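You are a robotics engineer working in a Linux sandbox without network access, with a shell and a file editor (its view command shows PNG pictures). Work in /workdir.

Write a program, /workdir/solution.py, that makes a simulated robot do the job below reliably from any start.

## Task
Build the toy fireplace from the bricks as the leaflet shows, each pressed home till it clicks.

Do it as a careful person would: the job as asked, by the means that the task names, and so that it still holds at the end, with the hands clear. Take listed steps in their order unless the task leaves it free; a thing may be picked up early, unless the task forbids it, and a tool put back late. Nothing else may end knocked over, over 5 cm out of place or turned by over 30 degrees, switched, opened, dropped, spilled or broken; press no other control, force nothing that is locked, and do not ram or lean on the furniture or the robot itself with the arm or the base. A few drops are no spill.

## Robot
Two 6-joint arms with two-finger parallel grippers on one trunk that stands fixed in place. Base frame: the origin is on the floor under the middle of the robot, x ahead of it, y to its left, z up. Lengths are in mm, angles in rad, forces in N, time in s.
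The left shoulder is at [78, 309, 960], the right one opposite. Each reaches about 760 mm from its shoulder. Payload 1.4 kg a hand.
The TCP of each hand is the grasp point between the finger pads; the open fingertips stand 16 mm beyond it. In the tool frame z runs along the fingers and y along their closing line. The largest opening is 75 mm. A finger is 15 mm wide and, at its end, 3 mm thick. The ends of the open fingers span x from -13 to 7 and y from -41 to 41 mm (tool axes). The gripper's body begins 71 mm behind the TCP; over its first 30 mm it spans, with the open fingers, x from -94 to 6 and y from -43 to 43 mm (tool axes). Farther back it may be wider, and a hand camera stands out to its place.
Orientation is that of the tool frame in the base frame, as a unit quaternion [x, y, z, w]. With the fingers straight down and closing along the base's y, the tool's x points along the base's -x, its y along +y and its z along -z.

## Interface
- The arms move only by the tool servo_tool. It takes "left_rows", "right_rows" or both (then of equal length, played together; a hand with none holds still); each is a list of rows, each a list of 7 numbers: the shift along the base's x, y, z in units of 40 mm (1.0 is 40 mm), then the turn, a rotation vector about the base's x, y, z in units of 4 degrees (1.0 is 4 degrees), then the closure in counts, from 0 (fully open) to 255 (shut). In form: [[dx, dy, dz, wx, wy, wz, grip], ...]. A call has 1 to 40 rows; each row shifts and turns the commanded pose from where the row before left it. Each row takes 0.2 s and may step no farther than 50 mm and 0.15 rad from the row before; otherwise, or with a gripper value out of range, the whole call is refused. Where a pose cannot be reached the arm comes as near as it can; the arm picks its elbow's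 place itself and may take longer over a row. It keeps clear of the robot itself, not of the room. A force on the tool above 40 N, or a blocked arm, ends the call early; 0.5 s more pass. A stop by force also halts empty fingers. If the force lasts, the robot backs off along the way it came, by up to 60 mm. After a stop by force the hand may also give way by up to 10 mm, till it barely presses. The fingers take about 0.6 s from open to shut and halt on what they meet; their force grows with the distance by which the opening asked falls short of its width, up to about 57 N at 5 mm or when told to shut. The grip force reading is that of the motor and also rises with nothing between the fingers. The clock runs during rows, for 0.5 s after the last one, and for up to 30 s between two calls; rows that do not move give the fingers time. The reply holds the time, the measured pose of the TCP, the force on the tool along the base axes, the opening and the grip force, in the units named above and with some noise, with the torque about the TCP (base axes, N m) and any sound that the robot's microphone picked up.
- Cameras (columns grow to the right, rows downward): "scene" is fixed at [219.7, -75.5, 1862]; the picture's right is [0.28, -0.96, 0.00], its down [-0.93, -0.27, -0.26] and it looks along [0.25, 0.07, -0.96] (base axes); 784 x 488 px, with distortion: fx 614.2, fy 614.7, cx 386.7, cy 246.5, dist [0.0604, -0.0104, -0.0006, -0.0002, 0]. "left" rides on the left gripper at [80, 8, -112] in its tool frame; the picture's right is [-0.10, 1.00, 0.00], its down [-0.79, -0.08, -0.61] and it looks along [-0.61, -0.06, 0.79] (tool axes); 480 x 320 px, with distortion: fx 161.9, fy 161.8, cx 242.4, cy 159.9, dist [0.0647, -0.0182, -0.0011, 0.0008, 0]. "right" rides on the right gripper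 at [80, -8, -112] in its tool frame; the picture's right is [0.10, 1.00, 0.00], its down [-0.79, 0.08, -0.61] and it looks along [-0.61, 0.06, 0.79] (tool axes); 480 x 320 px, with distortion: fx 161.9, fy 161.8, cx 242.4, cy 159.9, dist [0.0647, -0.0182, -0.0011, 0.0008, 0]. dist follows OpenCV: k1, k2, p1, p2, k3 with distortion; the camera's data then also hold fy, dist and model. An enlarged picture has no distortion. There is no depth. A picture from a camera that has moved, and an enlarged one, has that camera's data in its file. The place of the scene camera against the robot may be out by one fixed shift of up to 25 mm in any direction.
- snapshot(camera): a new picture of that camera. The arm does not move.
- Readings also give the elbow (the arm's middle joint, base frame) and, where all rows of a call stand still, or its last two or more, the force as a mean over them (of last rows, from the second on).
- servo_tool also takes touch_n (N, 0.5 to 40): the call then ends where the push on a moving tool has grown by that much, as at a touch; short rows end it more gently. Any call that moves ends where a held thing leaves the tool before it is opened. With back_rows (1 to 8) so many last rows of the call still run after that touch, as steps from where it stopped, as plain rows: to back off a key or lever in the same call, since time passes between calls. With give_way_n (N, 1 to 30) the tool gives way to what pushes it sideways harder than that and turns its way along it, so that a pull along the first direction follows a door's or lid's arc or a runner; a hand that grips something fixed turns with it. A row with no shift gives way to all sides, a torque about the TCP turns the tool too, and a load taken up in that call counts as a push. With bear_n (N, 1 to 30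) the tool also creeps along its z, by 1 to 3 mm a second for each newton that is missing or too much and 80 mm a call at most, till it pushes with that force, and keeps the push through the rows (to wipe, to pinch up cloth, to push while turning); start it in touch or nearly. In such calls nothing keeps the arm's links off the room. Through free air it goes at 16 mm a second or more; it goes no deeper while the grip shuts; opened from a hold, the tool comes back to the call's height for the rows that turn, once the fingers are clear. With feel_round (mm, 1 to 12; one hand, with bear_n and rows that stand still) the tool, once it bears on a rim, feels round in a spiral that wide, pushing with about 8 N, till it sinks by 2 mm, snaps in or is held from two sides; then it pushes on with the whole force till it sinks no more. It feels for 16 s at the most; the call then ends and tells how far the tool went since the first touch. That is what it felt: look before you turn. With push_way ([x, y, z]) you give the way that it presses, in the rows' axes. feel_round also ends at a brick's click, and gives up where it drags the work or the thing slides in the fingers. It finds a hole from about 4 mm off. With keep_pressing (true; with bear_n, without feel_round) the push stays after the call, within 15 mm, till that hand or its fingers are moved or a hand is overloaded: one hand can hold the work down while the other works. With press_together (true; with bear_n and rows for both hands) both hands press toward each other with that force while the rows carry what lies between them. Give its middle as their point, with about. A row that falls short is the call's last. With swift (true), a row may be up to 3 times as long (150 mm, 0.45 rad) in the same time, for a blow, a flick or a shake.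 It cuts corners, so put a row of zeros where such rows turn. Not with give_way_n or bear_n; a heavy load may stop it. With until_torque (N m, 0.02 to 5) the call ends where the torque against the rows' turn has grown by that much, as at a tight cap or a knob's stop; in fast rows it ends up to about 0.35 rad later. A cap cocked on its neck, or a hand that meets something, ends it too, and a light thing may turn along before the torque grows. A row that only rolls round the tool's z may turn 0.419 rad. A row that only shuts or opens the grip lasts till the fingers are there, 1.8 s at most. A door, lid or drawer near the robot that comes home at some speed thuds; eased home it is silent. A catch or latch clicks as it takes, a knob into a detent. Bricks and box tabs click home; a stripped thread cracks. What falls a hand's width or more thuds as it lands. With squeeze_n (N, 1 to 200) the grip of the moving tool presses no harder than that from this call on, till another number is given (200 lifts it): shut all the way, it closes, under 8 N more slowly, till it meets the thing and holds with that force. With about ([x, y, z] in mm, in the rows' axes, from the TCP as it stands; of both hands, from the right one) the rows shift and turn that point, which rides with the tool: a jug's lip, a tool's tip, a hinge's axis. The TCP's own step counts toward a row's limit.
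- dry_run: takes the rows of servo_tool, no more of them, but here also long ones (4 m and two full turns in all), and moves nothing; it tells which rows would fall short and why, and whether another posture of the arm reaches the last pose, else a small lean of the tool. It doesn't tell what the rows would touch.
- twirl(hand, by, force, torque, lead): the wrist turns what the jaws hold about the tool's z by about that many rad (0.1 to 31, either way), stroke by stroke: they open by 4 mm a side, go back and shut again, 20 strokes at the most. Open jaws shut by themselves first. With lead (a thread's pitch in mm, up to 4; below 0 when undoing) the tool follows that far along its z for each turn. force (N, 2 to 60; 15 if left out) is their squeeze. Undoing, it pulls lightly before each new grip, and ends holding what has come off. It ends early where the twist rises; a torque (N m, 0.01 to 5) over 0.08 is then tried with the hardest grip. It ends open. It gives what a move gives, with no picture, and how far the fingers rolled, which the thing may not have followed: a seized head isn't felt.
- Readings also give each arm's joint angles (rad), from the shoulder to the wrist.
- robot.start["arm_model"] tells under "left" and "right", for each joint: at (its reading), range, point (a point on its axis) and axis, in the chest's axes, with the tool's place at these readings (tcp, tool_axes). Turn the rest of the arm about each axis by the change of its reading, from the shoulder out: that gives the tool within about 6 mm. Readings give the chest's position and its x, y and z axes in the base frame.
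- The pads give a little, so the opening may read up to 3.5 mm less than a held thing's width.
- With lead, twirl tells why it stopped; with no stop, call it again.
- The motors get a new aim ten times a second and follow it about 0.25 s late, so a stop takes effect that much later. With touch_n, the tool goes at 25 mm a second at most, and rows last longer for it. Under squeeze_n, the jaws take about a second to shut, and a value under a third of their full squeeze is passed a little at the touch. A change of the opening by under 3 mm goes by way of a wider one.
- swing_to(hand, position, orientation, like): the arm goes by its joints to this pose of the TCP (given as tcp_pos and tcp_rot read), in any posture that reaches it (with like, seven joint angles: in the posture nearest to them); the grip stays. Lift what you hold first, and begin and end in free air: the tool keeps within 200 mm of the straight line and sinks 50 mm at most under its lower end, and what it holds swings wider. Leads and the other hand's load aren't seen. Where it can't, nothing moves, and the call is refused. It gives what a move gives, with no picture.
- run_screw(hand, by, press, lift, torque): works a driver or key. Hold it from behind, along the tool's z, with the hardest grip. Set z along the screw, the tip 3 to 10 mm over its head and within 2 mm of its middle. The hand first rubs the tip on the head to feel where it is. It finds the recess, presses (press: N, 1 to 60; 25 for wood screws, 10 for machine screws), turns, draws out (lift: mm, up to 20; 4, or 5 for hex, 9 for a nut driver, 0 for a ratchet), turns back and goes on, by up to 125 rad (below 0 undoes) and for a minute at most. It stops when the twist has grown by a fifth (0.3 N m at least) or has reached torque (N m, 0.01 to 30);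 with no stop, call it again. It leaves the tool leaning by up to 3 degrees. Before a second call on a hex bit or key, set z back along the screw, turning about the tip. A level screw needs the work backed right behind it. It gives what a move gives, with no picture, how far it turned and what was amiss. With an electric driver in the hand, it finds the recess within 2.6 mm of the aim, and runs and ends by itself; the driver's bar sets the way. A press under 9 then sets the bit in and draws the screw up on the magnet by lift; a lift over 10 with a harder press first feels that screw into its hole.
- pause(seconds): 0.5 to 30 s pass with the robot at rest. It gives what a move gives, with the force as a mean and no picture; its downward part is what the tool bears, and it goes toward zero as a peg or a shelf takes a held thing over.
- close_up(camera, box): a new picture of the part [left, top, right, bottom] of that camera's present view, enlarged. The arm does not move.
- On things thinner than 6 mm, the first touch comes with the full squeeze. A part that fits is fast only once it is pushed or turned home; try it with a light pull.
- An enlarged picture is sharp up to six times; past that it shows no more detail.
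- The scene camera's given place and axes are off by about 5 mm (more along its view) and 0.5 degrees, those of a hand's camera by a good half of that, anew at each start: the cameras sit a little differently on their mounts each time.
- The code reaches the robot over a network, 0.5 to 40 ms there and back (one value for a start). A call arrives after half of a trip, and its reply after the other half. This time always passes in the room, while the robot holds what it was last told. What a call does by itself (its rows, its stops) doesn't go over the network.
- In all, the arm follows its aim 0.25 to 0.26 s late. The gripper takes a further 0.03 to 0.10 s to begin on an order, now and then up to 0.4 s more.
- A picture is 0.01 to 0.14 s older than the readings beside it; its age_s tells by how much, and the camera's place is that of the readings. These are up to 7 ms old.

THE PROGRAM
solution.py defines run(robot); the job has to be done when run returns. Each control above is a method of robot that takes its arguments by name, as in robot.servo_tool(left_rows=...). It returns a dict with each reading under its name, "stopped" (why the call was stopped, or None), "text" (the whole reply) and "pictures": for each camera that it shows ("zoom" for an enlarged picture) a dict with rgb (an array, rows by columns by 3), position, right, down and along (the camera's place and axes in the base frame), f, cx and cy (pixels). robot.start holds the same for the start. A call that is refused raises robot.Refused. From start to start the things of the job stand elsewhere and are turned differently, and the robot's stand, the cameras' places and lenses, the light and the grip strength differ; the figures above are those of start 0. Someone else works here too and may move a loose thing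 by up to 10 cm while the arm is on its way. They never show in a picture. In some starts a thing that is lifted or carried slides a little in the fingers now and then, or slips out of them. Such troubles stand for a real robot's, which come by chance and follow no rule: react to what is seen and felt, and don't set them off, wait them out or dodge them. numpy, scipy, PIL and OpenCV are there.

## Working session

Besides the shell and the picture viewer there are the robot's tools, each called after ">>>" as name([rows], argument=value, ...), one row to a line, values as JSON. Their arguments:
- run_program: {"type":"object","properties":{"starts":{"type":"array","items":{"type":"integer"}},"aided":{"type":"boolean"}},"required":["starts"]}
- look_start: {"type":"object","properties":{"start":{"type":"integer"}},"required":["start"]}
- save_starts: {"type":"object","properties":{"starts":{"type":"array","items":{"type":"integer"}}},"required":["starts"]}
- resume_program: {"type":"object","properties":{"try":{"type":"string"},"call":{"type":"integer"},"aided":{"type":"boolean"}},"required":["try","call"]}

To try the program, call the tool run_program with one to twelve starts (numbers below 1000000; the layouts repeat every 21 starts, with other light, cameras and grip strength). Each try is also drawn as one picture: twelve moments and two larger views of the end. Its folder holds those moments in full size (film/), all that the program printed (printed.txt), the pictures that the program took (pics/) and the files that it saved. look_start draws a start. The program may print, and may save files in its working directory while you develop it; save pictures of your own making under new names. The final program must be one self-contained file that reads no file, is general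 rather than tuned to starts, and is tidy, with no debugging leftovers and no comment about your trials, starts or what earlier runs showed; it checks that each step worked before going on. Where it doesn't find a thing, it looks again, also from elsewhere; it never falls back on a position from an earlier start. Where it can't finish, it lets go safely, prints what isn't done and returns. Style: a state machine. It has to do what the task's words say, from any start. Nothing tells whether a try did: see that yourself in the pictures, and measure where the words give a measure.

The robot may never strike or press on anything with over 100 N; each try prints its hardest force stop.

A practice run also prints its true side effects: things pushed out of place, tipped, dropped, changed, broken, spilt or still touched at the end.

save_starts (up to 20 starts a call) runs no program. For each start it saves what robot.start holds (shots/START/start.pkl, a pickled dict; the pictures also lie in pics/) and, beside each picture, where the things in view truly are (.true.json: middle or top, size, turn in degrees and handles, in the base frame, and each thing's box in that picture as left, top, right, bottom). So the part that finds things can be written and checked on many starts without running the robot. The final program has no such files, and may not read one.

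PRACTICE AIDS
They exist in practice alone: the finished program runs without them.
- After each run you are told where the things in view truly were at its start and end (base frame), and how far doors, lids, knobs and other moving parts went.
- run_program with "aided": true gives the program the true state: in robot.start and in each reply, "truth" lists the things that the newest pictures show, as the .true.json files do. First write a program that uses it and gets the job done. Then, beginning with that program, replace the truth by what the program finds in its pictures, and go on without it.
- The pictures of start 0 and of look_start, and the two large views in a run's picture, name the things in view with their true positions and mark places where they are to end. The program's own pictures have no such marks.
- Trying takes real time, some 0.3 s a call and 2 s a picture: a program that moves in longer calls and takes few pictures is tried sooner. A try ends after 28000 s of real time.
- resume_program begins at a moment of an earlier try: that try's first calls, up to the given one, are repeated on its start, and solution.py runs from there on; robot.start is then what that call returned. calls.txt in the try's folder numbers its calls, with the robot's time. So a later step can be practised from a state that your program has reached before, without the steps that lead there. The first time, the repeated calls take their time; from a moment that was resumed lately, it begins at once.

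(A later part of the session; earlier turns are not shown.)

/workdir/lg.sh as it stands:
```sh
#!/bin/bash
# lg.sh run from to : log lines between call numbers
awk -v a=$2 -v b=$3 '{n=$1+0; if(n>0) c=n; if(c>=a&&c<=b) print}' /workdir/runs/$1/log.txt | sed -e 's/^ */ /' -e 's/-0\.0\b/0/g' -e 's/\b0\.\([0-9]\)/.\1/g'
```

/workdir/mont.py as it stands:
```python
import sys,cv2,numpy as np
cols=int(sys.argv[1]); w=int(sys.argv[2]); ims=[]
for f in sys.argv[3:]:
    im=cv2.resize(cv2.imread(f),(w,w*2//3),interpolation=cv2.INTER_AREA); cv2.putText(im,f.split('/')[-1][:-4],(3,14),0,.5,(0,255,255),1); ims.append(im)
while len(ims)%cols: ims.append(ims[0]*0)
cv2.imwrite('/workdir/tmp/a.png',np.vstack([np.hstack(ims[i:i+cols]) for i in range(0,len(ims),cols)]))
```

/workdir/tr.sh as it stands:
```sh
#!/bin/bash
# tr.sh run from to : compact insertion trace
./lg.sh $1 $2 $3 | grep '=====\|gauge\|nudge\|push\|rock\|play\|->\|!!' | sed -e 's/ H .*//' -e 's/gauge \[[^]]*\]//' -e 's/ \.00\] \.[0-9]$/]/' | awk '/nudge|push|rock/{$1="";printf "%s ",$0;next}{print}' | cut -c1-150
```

```bash
cd /workdir && ./tr.sh 019_start17 672 765; R=runs/019_start14;  ./py mont.py 3 600 $R/0118_gauge.jpg $R/0128_gauge.jpg $R/0135_gauge.jpg runs/019_start5/0730_gauge.jpg runs/019_start5/0734_gauge.jpg runs/019_start5/0748_model.jpg
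```

```text
 672  [.01 .04 3.07] [-.1 .3 .1] F 4 [520.2 -177.4 740.3] -90.0
 push 16 ['click']  676 SEAT -> CHECK
 677  [-.59 .00 -.16] [-.1 1.0 .2] F -1 [520.5 -177.8 741.6] -90.0
 677 CHECK -> CHOOSE
 677 CHOOSE -> PICK
 ===== 16 yellow round brick right spin 0 tilt 0 [-1.5 .0 9.5] [374 13 0] GOAL
 685 PICK -> CARRY
 691  [1.52 -1.02 12.58] [.9 -.6 -.2] F 0 [520.4 -179.8 741.0] -90.3
 691 CARRY -> SEAT
 693  [1.46 -.64 6.70] [-.2 -.1 .1] F 1 [520.3 -179.2 741.0] -90.3
 695  [1.25 -.05 7.32] [-.4 -.6 .1] F 0 [520.0 -178.6 740.8] -90.3
 697  [.62 -2.67 2.10] [-.7 0 .1] F 2 [519.6 -178.4 740.6] -90.3
 nudge [-.12 .30]  699  [-2.16 -2.97 -1.66] [-1.3 2.0 1.9] F 1 [519.9 -176.8 740.8] -91.4
 nudge [.10 .35]  701  [-4.14 -4.49 -.89] [-1.7 1.1 1.2] F 1 [520.9 -178.1 741.2] -92.0
 704  [-.87 .39 8.78] [.9 -.8 .2] F -0 [521.9 -180.0 741.1] -92.2
 706  [-1.71 -2.02 2.33] [-.8 -.5 .0] F 2 [521.5 -179.4 740.7] -92.2
 nudge [.21 .24]  708  [-1.76 -2.53 -1.10] [-1.0 .7 1.4] F 2 [521.6 -179.4 741.0] -93.0
 nudge [.27 .35]  710  [-2.75 -2.13 .24] [-1.0 .5 .5] F 1 [522.4 -180.3 741.3] -92.9
 nudge [.43 .38]  712  [-2.36 -3.35 .58] [-1.5 1.0 .8] F -0 [522.1 -180.4 741.0] -92.9
 nudge [.45 .53]  714  [-2.27 -3.24 -2.18] [-1.9 1.1 .8] F 0 [522.0 -180.7 741.3] -92.9
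 nudge [.54 .62]  716  [-1.20 -3.15 -.90] [-1.4 .6 .6] F -1 [522.3 -180.6 741.4] -92.9
 nudge [.56 .75]  718  [-1.65 -3.66 -.51] [-1.4 .4 .7] F -1 [522.5 -181.0 741.9] -93.0
 721  [-.08 1.99 12.46] [.8 -.9 .2] F -0 [522.8 -183.0 741.2] -93.2
 723  [.27 -.02 7.29] [-.2 -.1 .1] F -0 [522.3 -182.8 741.0] -93.2
 725  [.95 -1.92 2.91] [-.5 .0 .0] F 4 [521.9 -181.3 740.7] -93.0
 nudge [-.16 .28]  727  [-1.96 -2.63 -1.84] [.2 1.3 3.1] F 0 [522.3 -178.2 741.0] -95.3
 nudge [.10 .35]  729  [-1.68 -3.15 -.20] [-1.1 .0 1.2] F -0 [523.1 -178.7 741.1] -95.7
 nudge [.15 .46]  731  [-2.09 -3.24 -1.74] [-1.7 .9 .6] F 0 [523.1 -178.9 741.5] -95.7
 nudge [.26 .54]  733  [-1.43 -3.27 .92] [-1.2 .6 .5] F -0 [523.2 -179.1 741.1] -95.7
 nudge [.31 .65]  735  [-.62 -2.74 -.57] [-1.2 .3 .6] F -0 [523.5 -179.3 741.3] -95.8
 nudge [.34 .76]  737  [-.26 -2.65 .28] [-1.0 .2 .3] F -1 [523.1 -178.5 741.4] -95.6
 738 SEAT -> None
 !! SEAT: the yellow round brick does not go onto its studs
 740 RECOVER -> CARRY
 745  [.93 -.40 13.69] [-.1 -.5 .1] F 0 [523.6 -180.7 741.1] -95.9
 745 CARRY -> SEAT
 747  [-.02 -.56 7.85] [-.3 -.3 .1] F 0 [523.6 -180.5 741.0] -95.9
 749  [-.07 -2.31 2.62] [-.5 .0 .1] F 6 [523.1 -179.7 740.6] -95.9
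 nudge [-.02 .32]  751  [-1.32 -1.85 -1.09] [.0 .9 2.5] F 2 [523.8 -177.0 741.0] -97.8
 nudge [.16 .35]  753  [-2.31 -3.31 -2.85] [-1.6 1.1 1.9] F -1 [523.2 -176.1 741.3] -98.9
 nudge [.25 .44]  757  [-2.42 -9.80 -1.62] [-1.3 .8 2.8] F 0 [527.8 -177.5 741.4] -101.2
 757 gauge  [-2.42 -9.80 -1.62] [-1.3 .8 2.8] F 0 [527.8 -177.5 741.4] -101.2
 760  [-.73 .40 11.84] [.4 -.2 0] F 0 [529.2 -180.0 741.5] -101.4
 762  [.83 -.53 7.21] [-.1 -.1 -.1] F -0 [529.1 -179.6 741.3] -101.4
 764  [1.41 -1.32 3.34] [-.4 -.2 .0] F 3 [528.3 -178.4 740.5] -101.4
 nudge [-.23 .22] 
```

View /workdir/tmp/a.png

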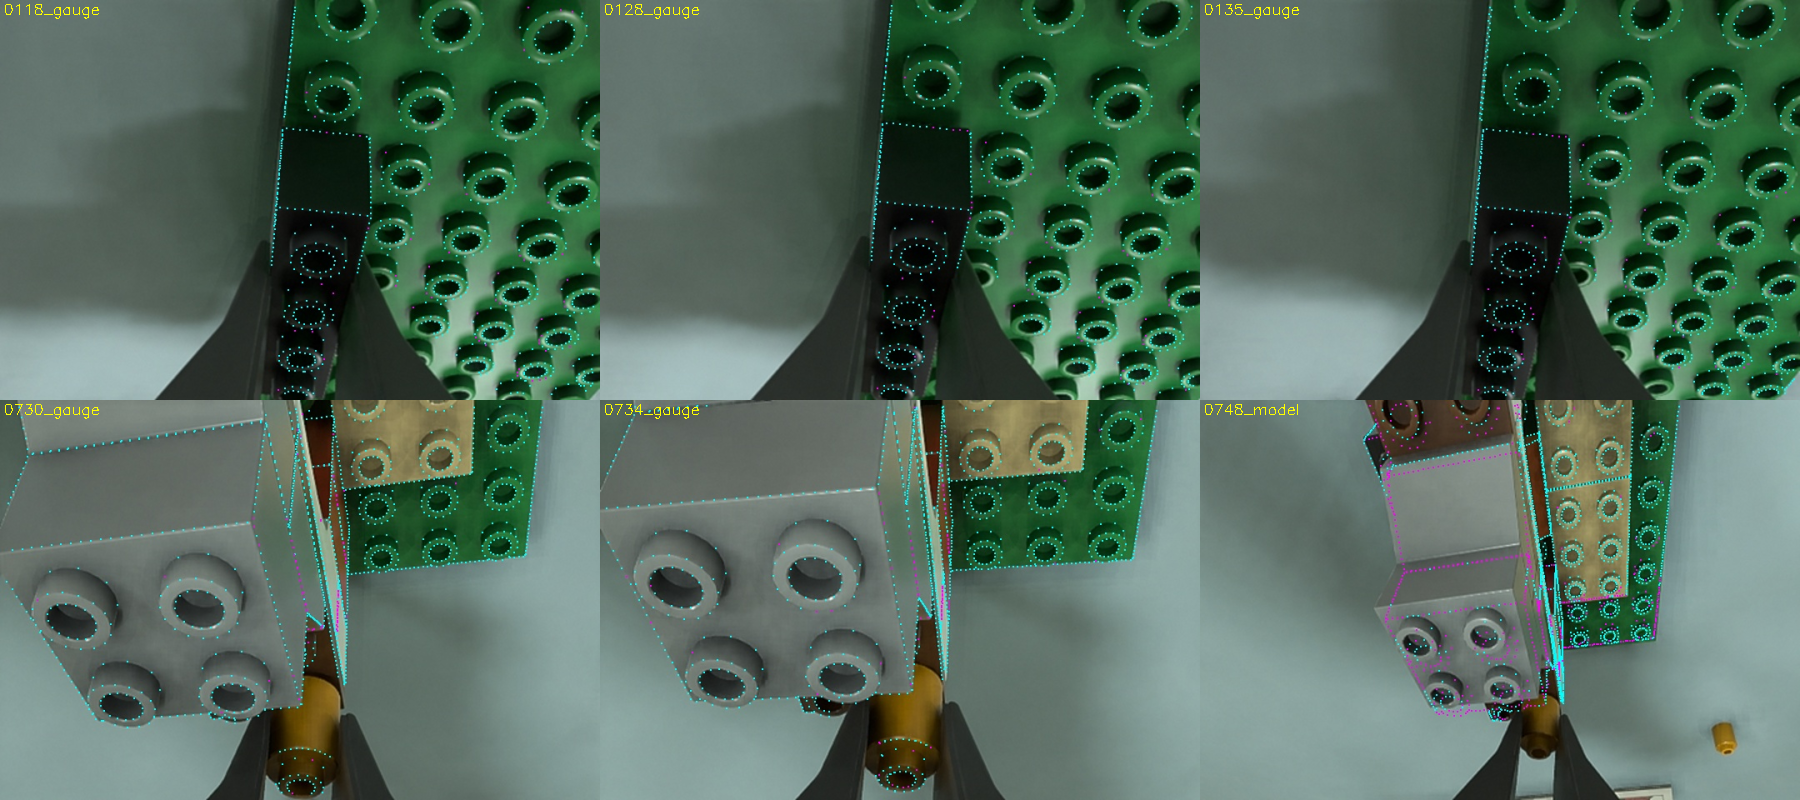

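```bash
cd /workdir && wc -l src/*.py && cat src/a_base.py src/b_shapes.py
```

```text
run 017 (2 of 6): drag works; brick sat 3 mm higher in fingers than at last sight (hand had not sunk; 2-3.5 mm shifts in pad plane occur in many starts) broke in-hand fit; model hid loose brick from camera at pick
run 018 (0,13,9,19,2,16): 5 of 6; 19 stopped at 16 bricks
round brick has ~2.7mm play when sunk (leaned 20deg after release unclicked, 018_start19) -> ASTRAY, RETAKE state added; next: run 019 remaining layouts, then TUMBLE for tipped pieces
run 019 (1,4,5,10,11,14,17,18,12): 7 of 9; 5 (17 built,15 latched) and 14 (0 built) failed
   156 src/a_base.py
   140 src/b_shapes.py
   255 src/c_vision.py
   230 src/d_arm.py
   168 src/e_table.py
   433 src/f_plan.py
   651 src/g_builder.py
  2033 total
"""Builds the toy fireplace of the leaflet on the green base plate."""
import copy
import enum
import functools
import itertools
import re

import cv2
import numpy as np
from scipy.sparse.csgraph import connected_components
from scipy.spatial import ConvexHull, cKDTree
from scipy.spatial.transform import Rotation

# ---------------------------------------------------------------- poses (4 x 4, mm)

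UP = np.array([0.0, 0.0, 1.0])
COMPASS = np.array([(1.0, 0, 0), (-1, 0, 0), (0, 1, 0), (0, -1, 0)])
DEG = np.pi / 180


def pose(place=(0, 0, 0), axes=np.eye(3)):
    T = np.eye(4)
    T[:3, :3], T[:3, 3] = axes, place
    return T


def shift(x=0.0, y=0.0, z=0.0):
    return pose((x, y, z))


def turn(x=0.0, y=0.0, z=0.0):
    return pose(axes=cv2.Rodrigues(np.array([x, y, z], float))[0])


def inv(T):
    return pose(-T[:3, :3].T @ T[:3, 3], T[:3, :3].T)


def carry(T, points):
    return np.asarray(points, float) @ T[:3, :3].T + T[:3, 3]


def from_twist(v):
    return shift(*v[:3]) @ turn(*v[3:])


def to_twist(T):
    return np.r_[T[:3, 3], Rotation.from_matrix(T[:3, :3]).as_rotvec()]


def between(a, b, t):
    spin = to_twist(b @ inv(a))[3:]
    return pose(a[:3, 3] + (b - a)[:3, 3] * t, (turn(*(spin * t)) @ a)[:3, :3])


def yaw_of(T):
    return np.arctan2(T[1, 0] - T[0, 1], T[0, 0] + T[1, 1])


def lean_of(T):
    return np.arccos(np.clip(T[2, 2], -1, 1))


def wrap(angle, period=2 * np.pi):
    return (angle + period / 2) % period - period / 2


def levelled(T, z=None):
    return shift(T[0, 3], T[1, 3], T[2, 3] if z is None else z) @ turn(z=yaw_of(T))


def nearest_twin(T, like, period):
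    """Of the poses that a brick's symmetry makes look alike, the one nearest to the given one."""
    return T @ turn(z=period * round(yaw_of(inv(T) @ like) / period))


def norm(v):
    return np.linalg.norm(v, axis=-1)


def unit(v):
    return v / np.maximum(norm(v), 1e-9)[..., None]


def dot(a, b):
    return (a * b).sum(-1)


def first_of(options):
    return next(filter(None, options), None)


FINGERS_DOWN = turn(y=np.pi)


# ---------------------------------------------------------------- kinematics

class Chain:
    """The six joints of one arm: a turret, three parallel hinges and a two-joint wrist."""

    def __init__(self, model, chest):
        used = [i for i, axis in enumerate(model["axis"]) if norm(np.array(axis)) > 0.5]
        self.at = np.array(model["at"])[used]
        self.limits = np.array(model["range"])[used]
        self.points = carry(chest, np.array(model["point"])[used])
        self.axes = unit(np.array(model["axis"])[used] @ chest[:3, :3].T)
        self.tool = chest @ pose(model["tcp"], Rotation.from_matrix(np.array(model["tool_axes"]).T).as_matrix())
        p, a = self.points, self.axes
        self.foot = p[0, :2]
        self.wrist = carry(inv(self.tool), p[4] + a[4] * dot(p[5] - p[4], a[4]))
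        self.shoulder = np.array([norm(p[1, :2] - self.foot), p[1, 2]])
        self.upper, self.fore = norm(p[2] - p[1]), norm(p[3] - p[2])
        self.drop = norm(np.cross(p[3] - p[4], a[4]))
        out = unit(np.r_[p[3, :2] - self.foot, 0])
        side = np.cross(UP, out)
        self.signs = np.sign(dot(a, np.array([UP, side, side, side, out, self.tool[:3, 2]])))
        self.zero = self.at - self.signs * self._angles(self.tool[None])[0][0]

    def _angles(self, T):
        wrist = T[:, :3, :3] @ self.wrist + T[:, :3, 3]
        flat = wrist[:, :2] - self.foot
        out = np.c_[unit(flat), np.zeros(len(T))]
        side = np.cross(UP, out)
        z = T[:, :3, 2]
        pitch = np.arctan2(-dot(z, out), -z[:, 2])
        fifth = out * np.cos(pitch)[:, None] - UP * np.sin(pitch)[:, None]
        r = norm(flat) + self.drop * np.sin(pitch) - self.shoulder[0]
        h = wrist[:, 2] + self.drop * np.cos(pitch) - self.shoulder[1]
        span = np.hypot(r, h)
        elbow = np.arccos(np.clip((span ** 2 - self.upper ** 2 - self.fore ** 2)
                                  / (2 * self.upper * self.fore), -1, 1))
        lift = np.arctan2(r, h) - np.arctan2(self.fore * np.sin(elbow), self.upper + self.fore * np.cos(elbow))
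        roll = np.arctan2(dot(T[:, :3, 1], fifth), -dot(T[:, :3, 0], fifth))
        angles = np.c_[np.arctan2(flat[:, 1], flat[:, 0]), lift, elbow, pitch - lift - elbow,
                       np.arcsin(np.clip(dot(z, side), -1, 1)), roll]
        return angles, self.upper + self.fore - span

    def joints(self, T):
        return self.zero + self.signs * self._angles(T[None])[0][0]

    def room(self, poses, offsets=0, reserve=2):
        """For each tool pose, the least distance of a joint from its end (rad); below 0 it is out of reach."""
        angles, slack = self._angles(np.reshape(poses, (-1, 4, 4)))
        q = self.zero + self.signs * angles - offsets
        ends = np.minimum(q - self.limits[:, 0], self.limits[:, 1] - q).min(1)
        return np.minimum(ends, (slack - reserve) / 100).reshape(np.shape(poses)[:-2])

    def forward(self, q):
        """The tool's pose, and each joint's point and axis."""
        T, points, axes = np.eye(4), [], []
        for p, a, angle in zip(self.points, self.axes, q - self.at):
            points.append(carry(T, p))
            axes.append(T[:3, :3] @ a)
            T = T @ pose(p) @ turn(*(a * angle)) @ pose(-p)
        return T @ self.tool, np.array(points), np.array(axes)


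# ---------------------------------------------------------------- the bricks and the leaflet

PITCH, BRICK, PLATE = 16.0, 19.2, 6.4
STUD_RADIUS, STUD_BORE, STUD_HEIGHT = 4.65, 2.9, 4.25
SEAM = 0.2


def prism(profile, half_width):
    return np.array([(x, y, z) for y in (-half_width, half_width) for x, z in profile], float)


def line_samples(a, b, spacing=1.2):
    count = max(2, int(norm(b - a) / spacing))
    along = (np.arange(count)[:, None] + 0.5) / count
    return np.c_[a + along * (b - a), np.tile(unit(b - a), (count, 1))]


def ring_samples(centre, radius, count):
    a = (np.arange(count) + 0.5) * 2 * np.pi / count
    return np.c_[centre + radius * np.c_[np.cos(a), np.sin(a), 0 * a], -np.sin(a), np.cos(a), 0 * a]


class Solid:
    """A convex body."""

    def __init__(self, corners, planes=None):
        self.corners = np.asarray(corners, float)
        self.planes = np.unique(ConvexHull(corners).equations.round(6), axis=0) if planes is None else planes

    def moved(self, T):
        return Solid(carry(T, self.corners), self.planes @ inv(T))

    def gap(self, points):
        return (points @ self.planes[:, :3].T + self.planes[:, 3]).max(-1)

    def hides(self, points, margin):
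        """Which of the points it hides from an eye at the origin, when grown by the margin."""
        rate = points @ self.planes[:, :3].T
        rate[np.abs(rate) < 1e-9] = 1e-9
        t = (margin - self.planes[:, 3]) / rate
        return np.where(rate < 0, t, 0).max(1) < np.minimum(np.where(rate > 0, t, 1).min(1), 1)


class Shape:
    """A kind of brick. Its origin is the middle of its underside; x runs along it, and down a slope."""

    def __init__(self, name, colour, nx, ny, height, form="box"):
        self.name, self.colour, self.height, self.form = name, np.array(colour), height, form
        self.half = a, b = np.array([nx, ny]) * PITCH / 2 - SEAM
        count = {"slope": 1, "round": 24}.get(form, 4 if nx == ny else 2)
        self.period = 2 * np.pi / count
        self.twins = np.array([turn(z=k * self.period) for k in range(count)])
        cells = [((i - (nx - 1) / 2) * PITCH, (j - (ny - 1) / 2) * PITCH, height)
                 for i in range(nx) for j in range(ny)]
        self.sockets = 2 * ny if form == "arch" else nx * ny
        self.studs = np.array([c for c in cells if form != "slope" or c[0] < 0])
        if form == "round":
            edges = [ring_samples((0, 0, z), a, 40) for z in (0, height)]
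            self.solids = [Solid(np.vstack(edges)[::2, :3])]
        else:
            profile = [(-a, 0), (a, 0), (a, height), (-a, height)]
            parts = [profile]
            if form == "slope":
                profile = [(-a, 0), (a, 0), (a, PLATE), (-SEAM, height), (-a, height)]
                parts = [profile]
            elif form == "arch":
                leg, crown = a - PITCH + 2 * SEAM, height - PLATE
                profile = [(leg, 0), (a, 0), (a, height), (-a, height), (-a, 0), (-leg, 0)]
                parts = [[(s * leg, 0), (s * a, 0), (s * a, height), (s * leg, height)] for s in (-1, 1)]
                parts.append([(-a, crown), (a, crown), (a, height), (-a, height)])
            self.solids = [Solid(prism(part, b)) for part in parts]
            c, n = prism(profile, b), len(profile)
            edges = [line_samples(c[i], c[i + n]) for i in range(n)]
            edges += [line_samples(c[i + k], c[(i + 1) % n + k]) for i in range(n - (form == "arch")) for k in (0, n)]
        outline = sum(map(len, edges))
        for stud in self.studs:
            top = stud + UP * STUD_HEIGHT
            edges += [ring_samples(top, STUD_RADIUS, 16), ring_samples(top, STUD_BORE, 16),
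                      ring_samples(stud, STUD_RADIUS, 8)]
        self.edges = np.vstack(edges)
        self.edges[:, 2] = np.maximum(self.edges[:, 2], SEAM)
        self.on_stud = np.arange(len(self.edges)) >= outline
        self.corners = np.vstack([s.corners for s in self.solids])
        self.radius = norm(self.corners[:, :2]).max()
        self.middle = UP * (height + STUD_HEIGHT / 2) / 2
        self.hull = Solid(self.edges[ConvexHull(self.edges[:, :3]).vertices, :3])
        self.skin = self.edges[::2, :3]


def alone(shape):
    return [(shape, np.eye(4))]


# A colour is a tint (red, green, blue) and a brightness, as logarithms against those of the table.
GREY, IVORY = (0.07, -0.02, -0.05, -0.05), (0.1, -0.02, -0.08, 0.36)
BASE = Shape("green base plate", (-0.3, 0.6, -0.3, -0.8), 10, 6, PLATE)
BLACK = Shape("black 1x4 brick", (0.1, -0.01, -0.09, -1.1), 4, 1, BRICK)
FLAME = Shape("orange sloped brick", (0.85, 0.07, -0.92, -0.15), 2, 2, BRICK, "slope")
HEARTH = Shape("beige 2x3 plate", (0.26, 0.04, -0.3, 0.09), 3, 2, PLATE)
RED = Shape("red 2x2 brick", (0.92, -0.38, -0.54, -0.48), 2, 2, BRICK)
ARCH = Shape("white arch", IVORY, 6, 2, BRICK, "arch")
WHITE = Shape("white 1x2 brick", IVORY, 2, 1, BRICK)
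MANTEL = Shape("brown 2x4 plate", (0.43, -0.03, -0.4, -0.78), 4, 2, PLATE)
HOOD = Shape("grey sloped brick", GREY, 2, 2, BRICK, "slope")
CHIMNEY = Shape("grey 2x2 brick", GREY, 2, 2, BRICK)
CANDLE = Shape("yellow round brick", (0.76, 0.37, -1.13, -0.17), 1, 1, BRICK, "round")


class Goal:
    """A brick's place on the base plate, by the column and the row (from the back) of its middle."""

    def __init__(self, shape, column, row, height=0.0, yaw=0):
        self.shape = shape
        self.place = shift((column - 4.5) * PITCH, (2.5 - row) * PITCH, PLATE + height) @ turn(z=yaw * DEG)


SHELF = 3 * BRICK + PLATE
LEAFLET = (
    (Goal(BLACK, 4.5, 0),),
    (Goal(BLACK, 4.5, 0, BRICK),),
    (Goal(FLAME, 4.5, 1.5, yaw=-90),),
    (Goal(HEARTH, 3, 3.5), Goal(HEARTH, 6, 3.5)),
    (Goal(RED, 1.5, 1.5), Goal(RED, 7.5, 1.5)),
    (Goal(RED, 1.5, 1.5, BRICK), Goal(RED, 7.5, 1.5, BRICK)),
    (Goal(ARCH, 4.5, 1.5, 2 * BRICK), Goal(WHITE, 1, 1.5, 2 * BRICK, 90), Goal(WHITE, 8, 1.5, 2 * BRICK, 90)),
    (Goal(MANTEL, 2.5, 1.5, 3 * BRICK), Goal(MANTEL, 6.5, 1.5, 3 * BRICK)),
    (Goal(HOOD, 3.5, 1.5, SHELF, 180), Goal(HOOD, 5.5, 1.5, SHELF)),
    (Goal(CHIMNEY, 4.5, 1.5, SHELF + BRICK), Goal(CANDLE, 1, 2, SHELF), Goal(CANDLE, 8, 2, SHELF)),
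)
GOALS = [goal for step in LEAFLET for goal in step]
KINDS = list(dict.fromkeys(goal.shape for goal in GOALS))


def parts_of(built):
    return alone(BASE) + [(goal.shape, goal.place) for goal in built]


def skin_of(parts):
    return np.vstack([np.zeros((0, 3))] + [carry(place, shape.skin) for shape, place in parts])
```

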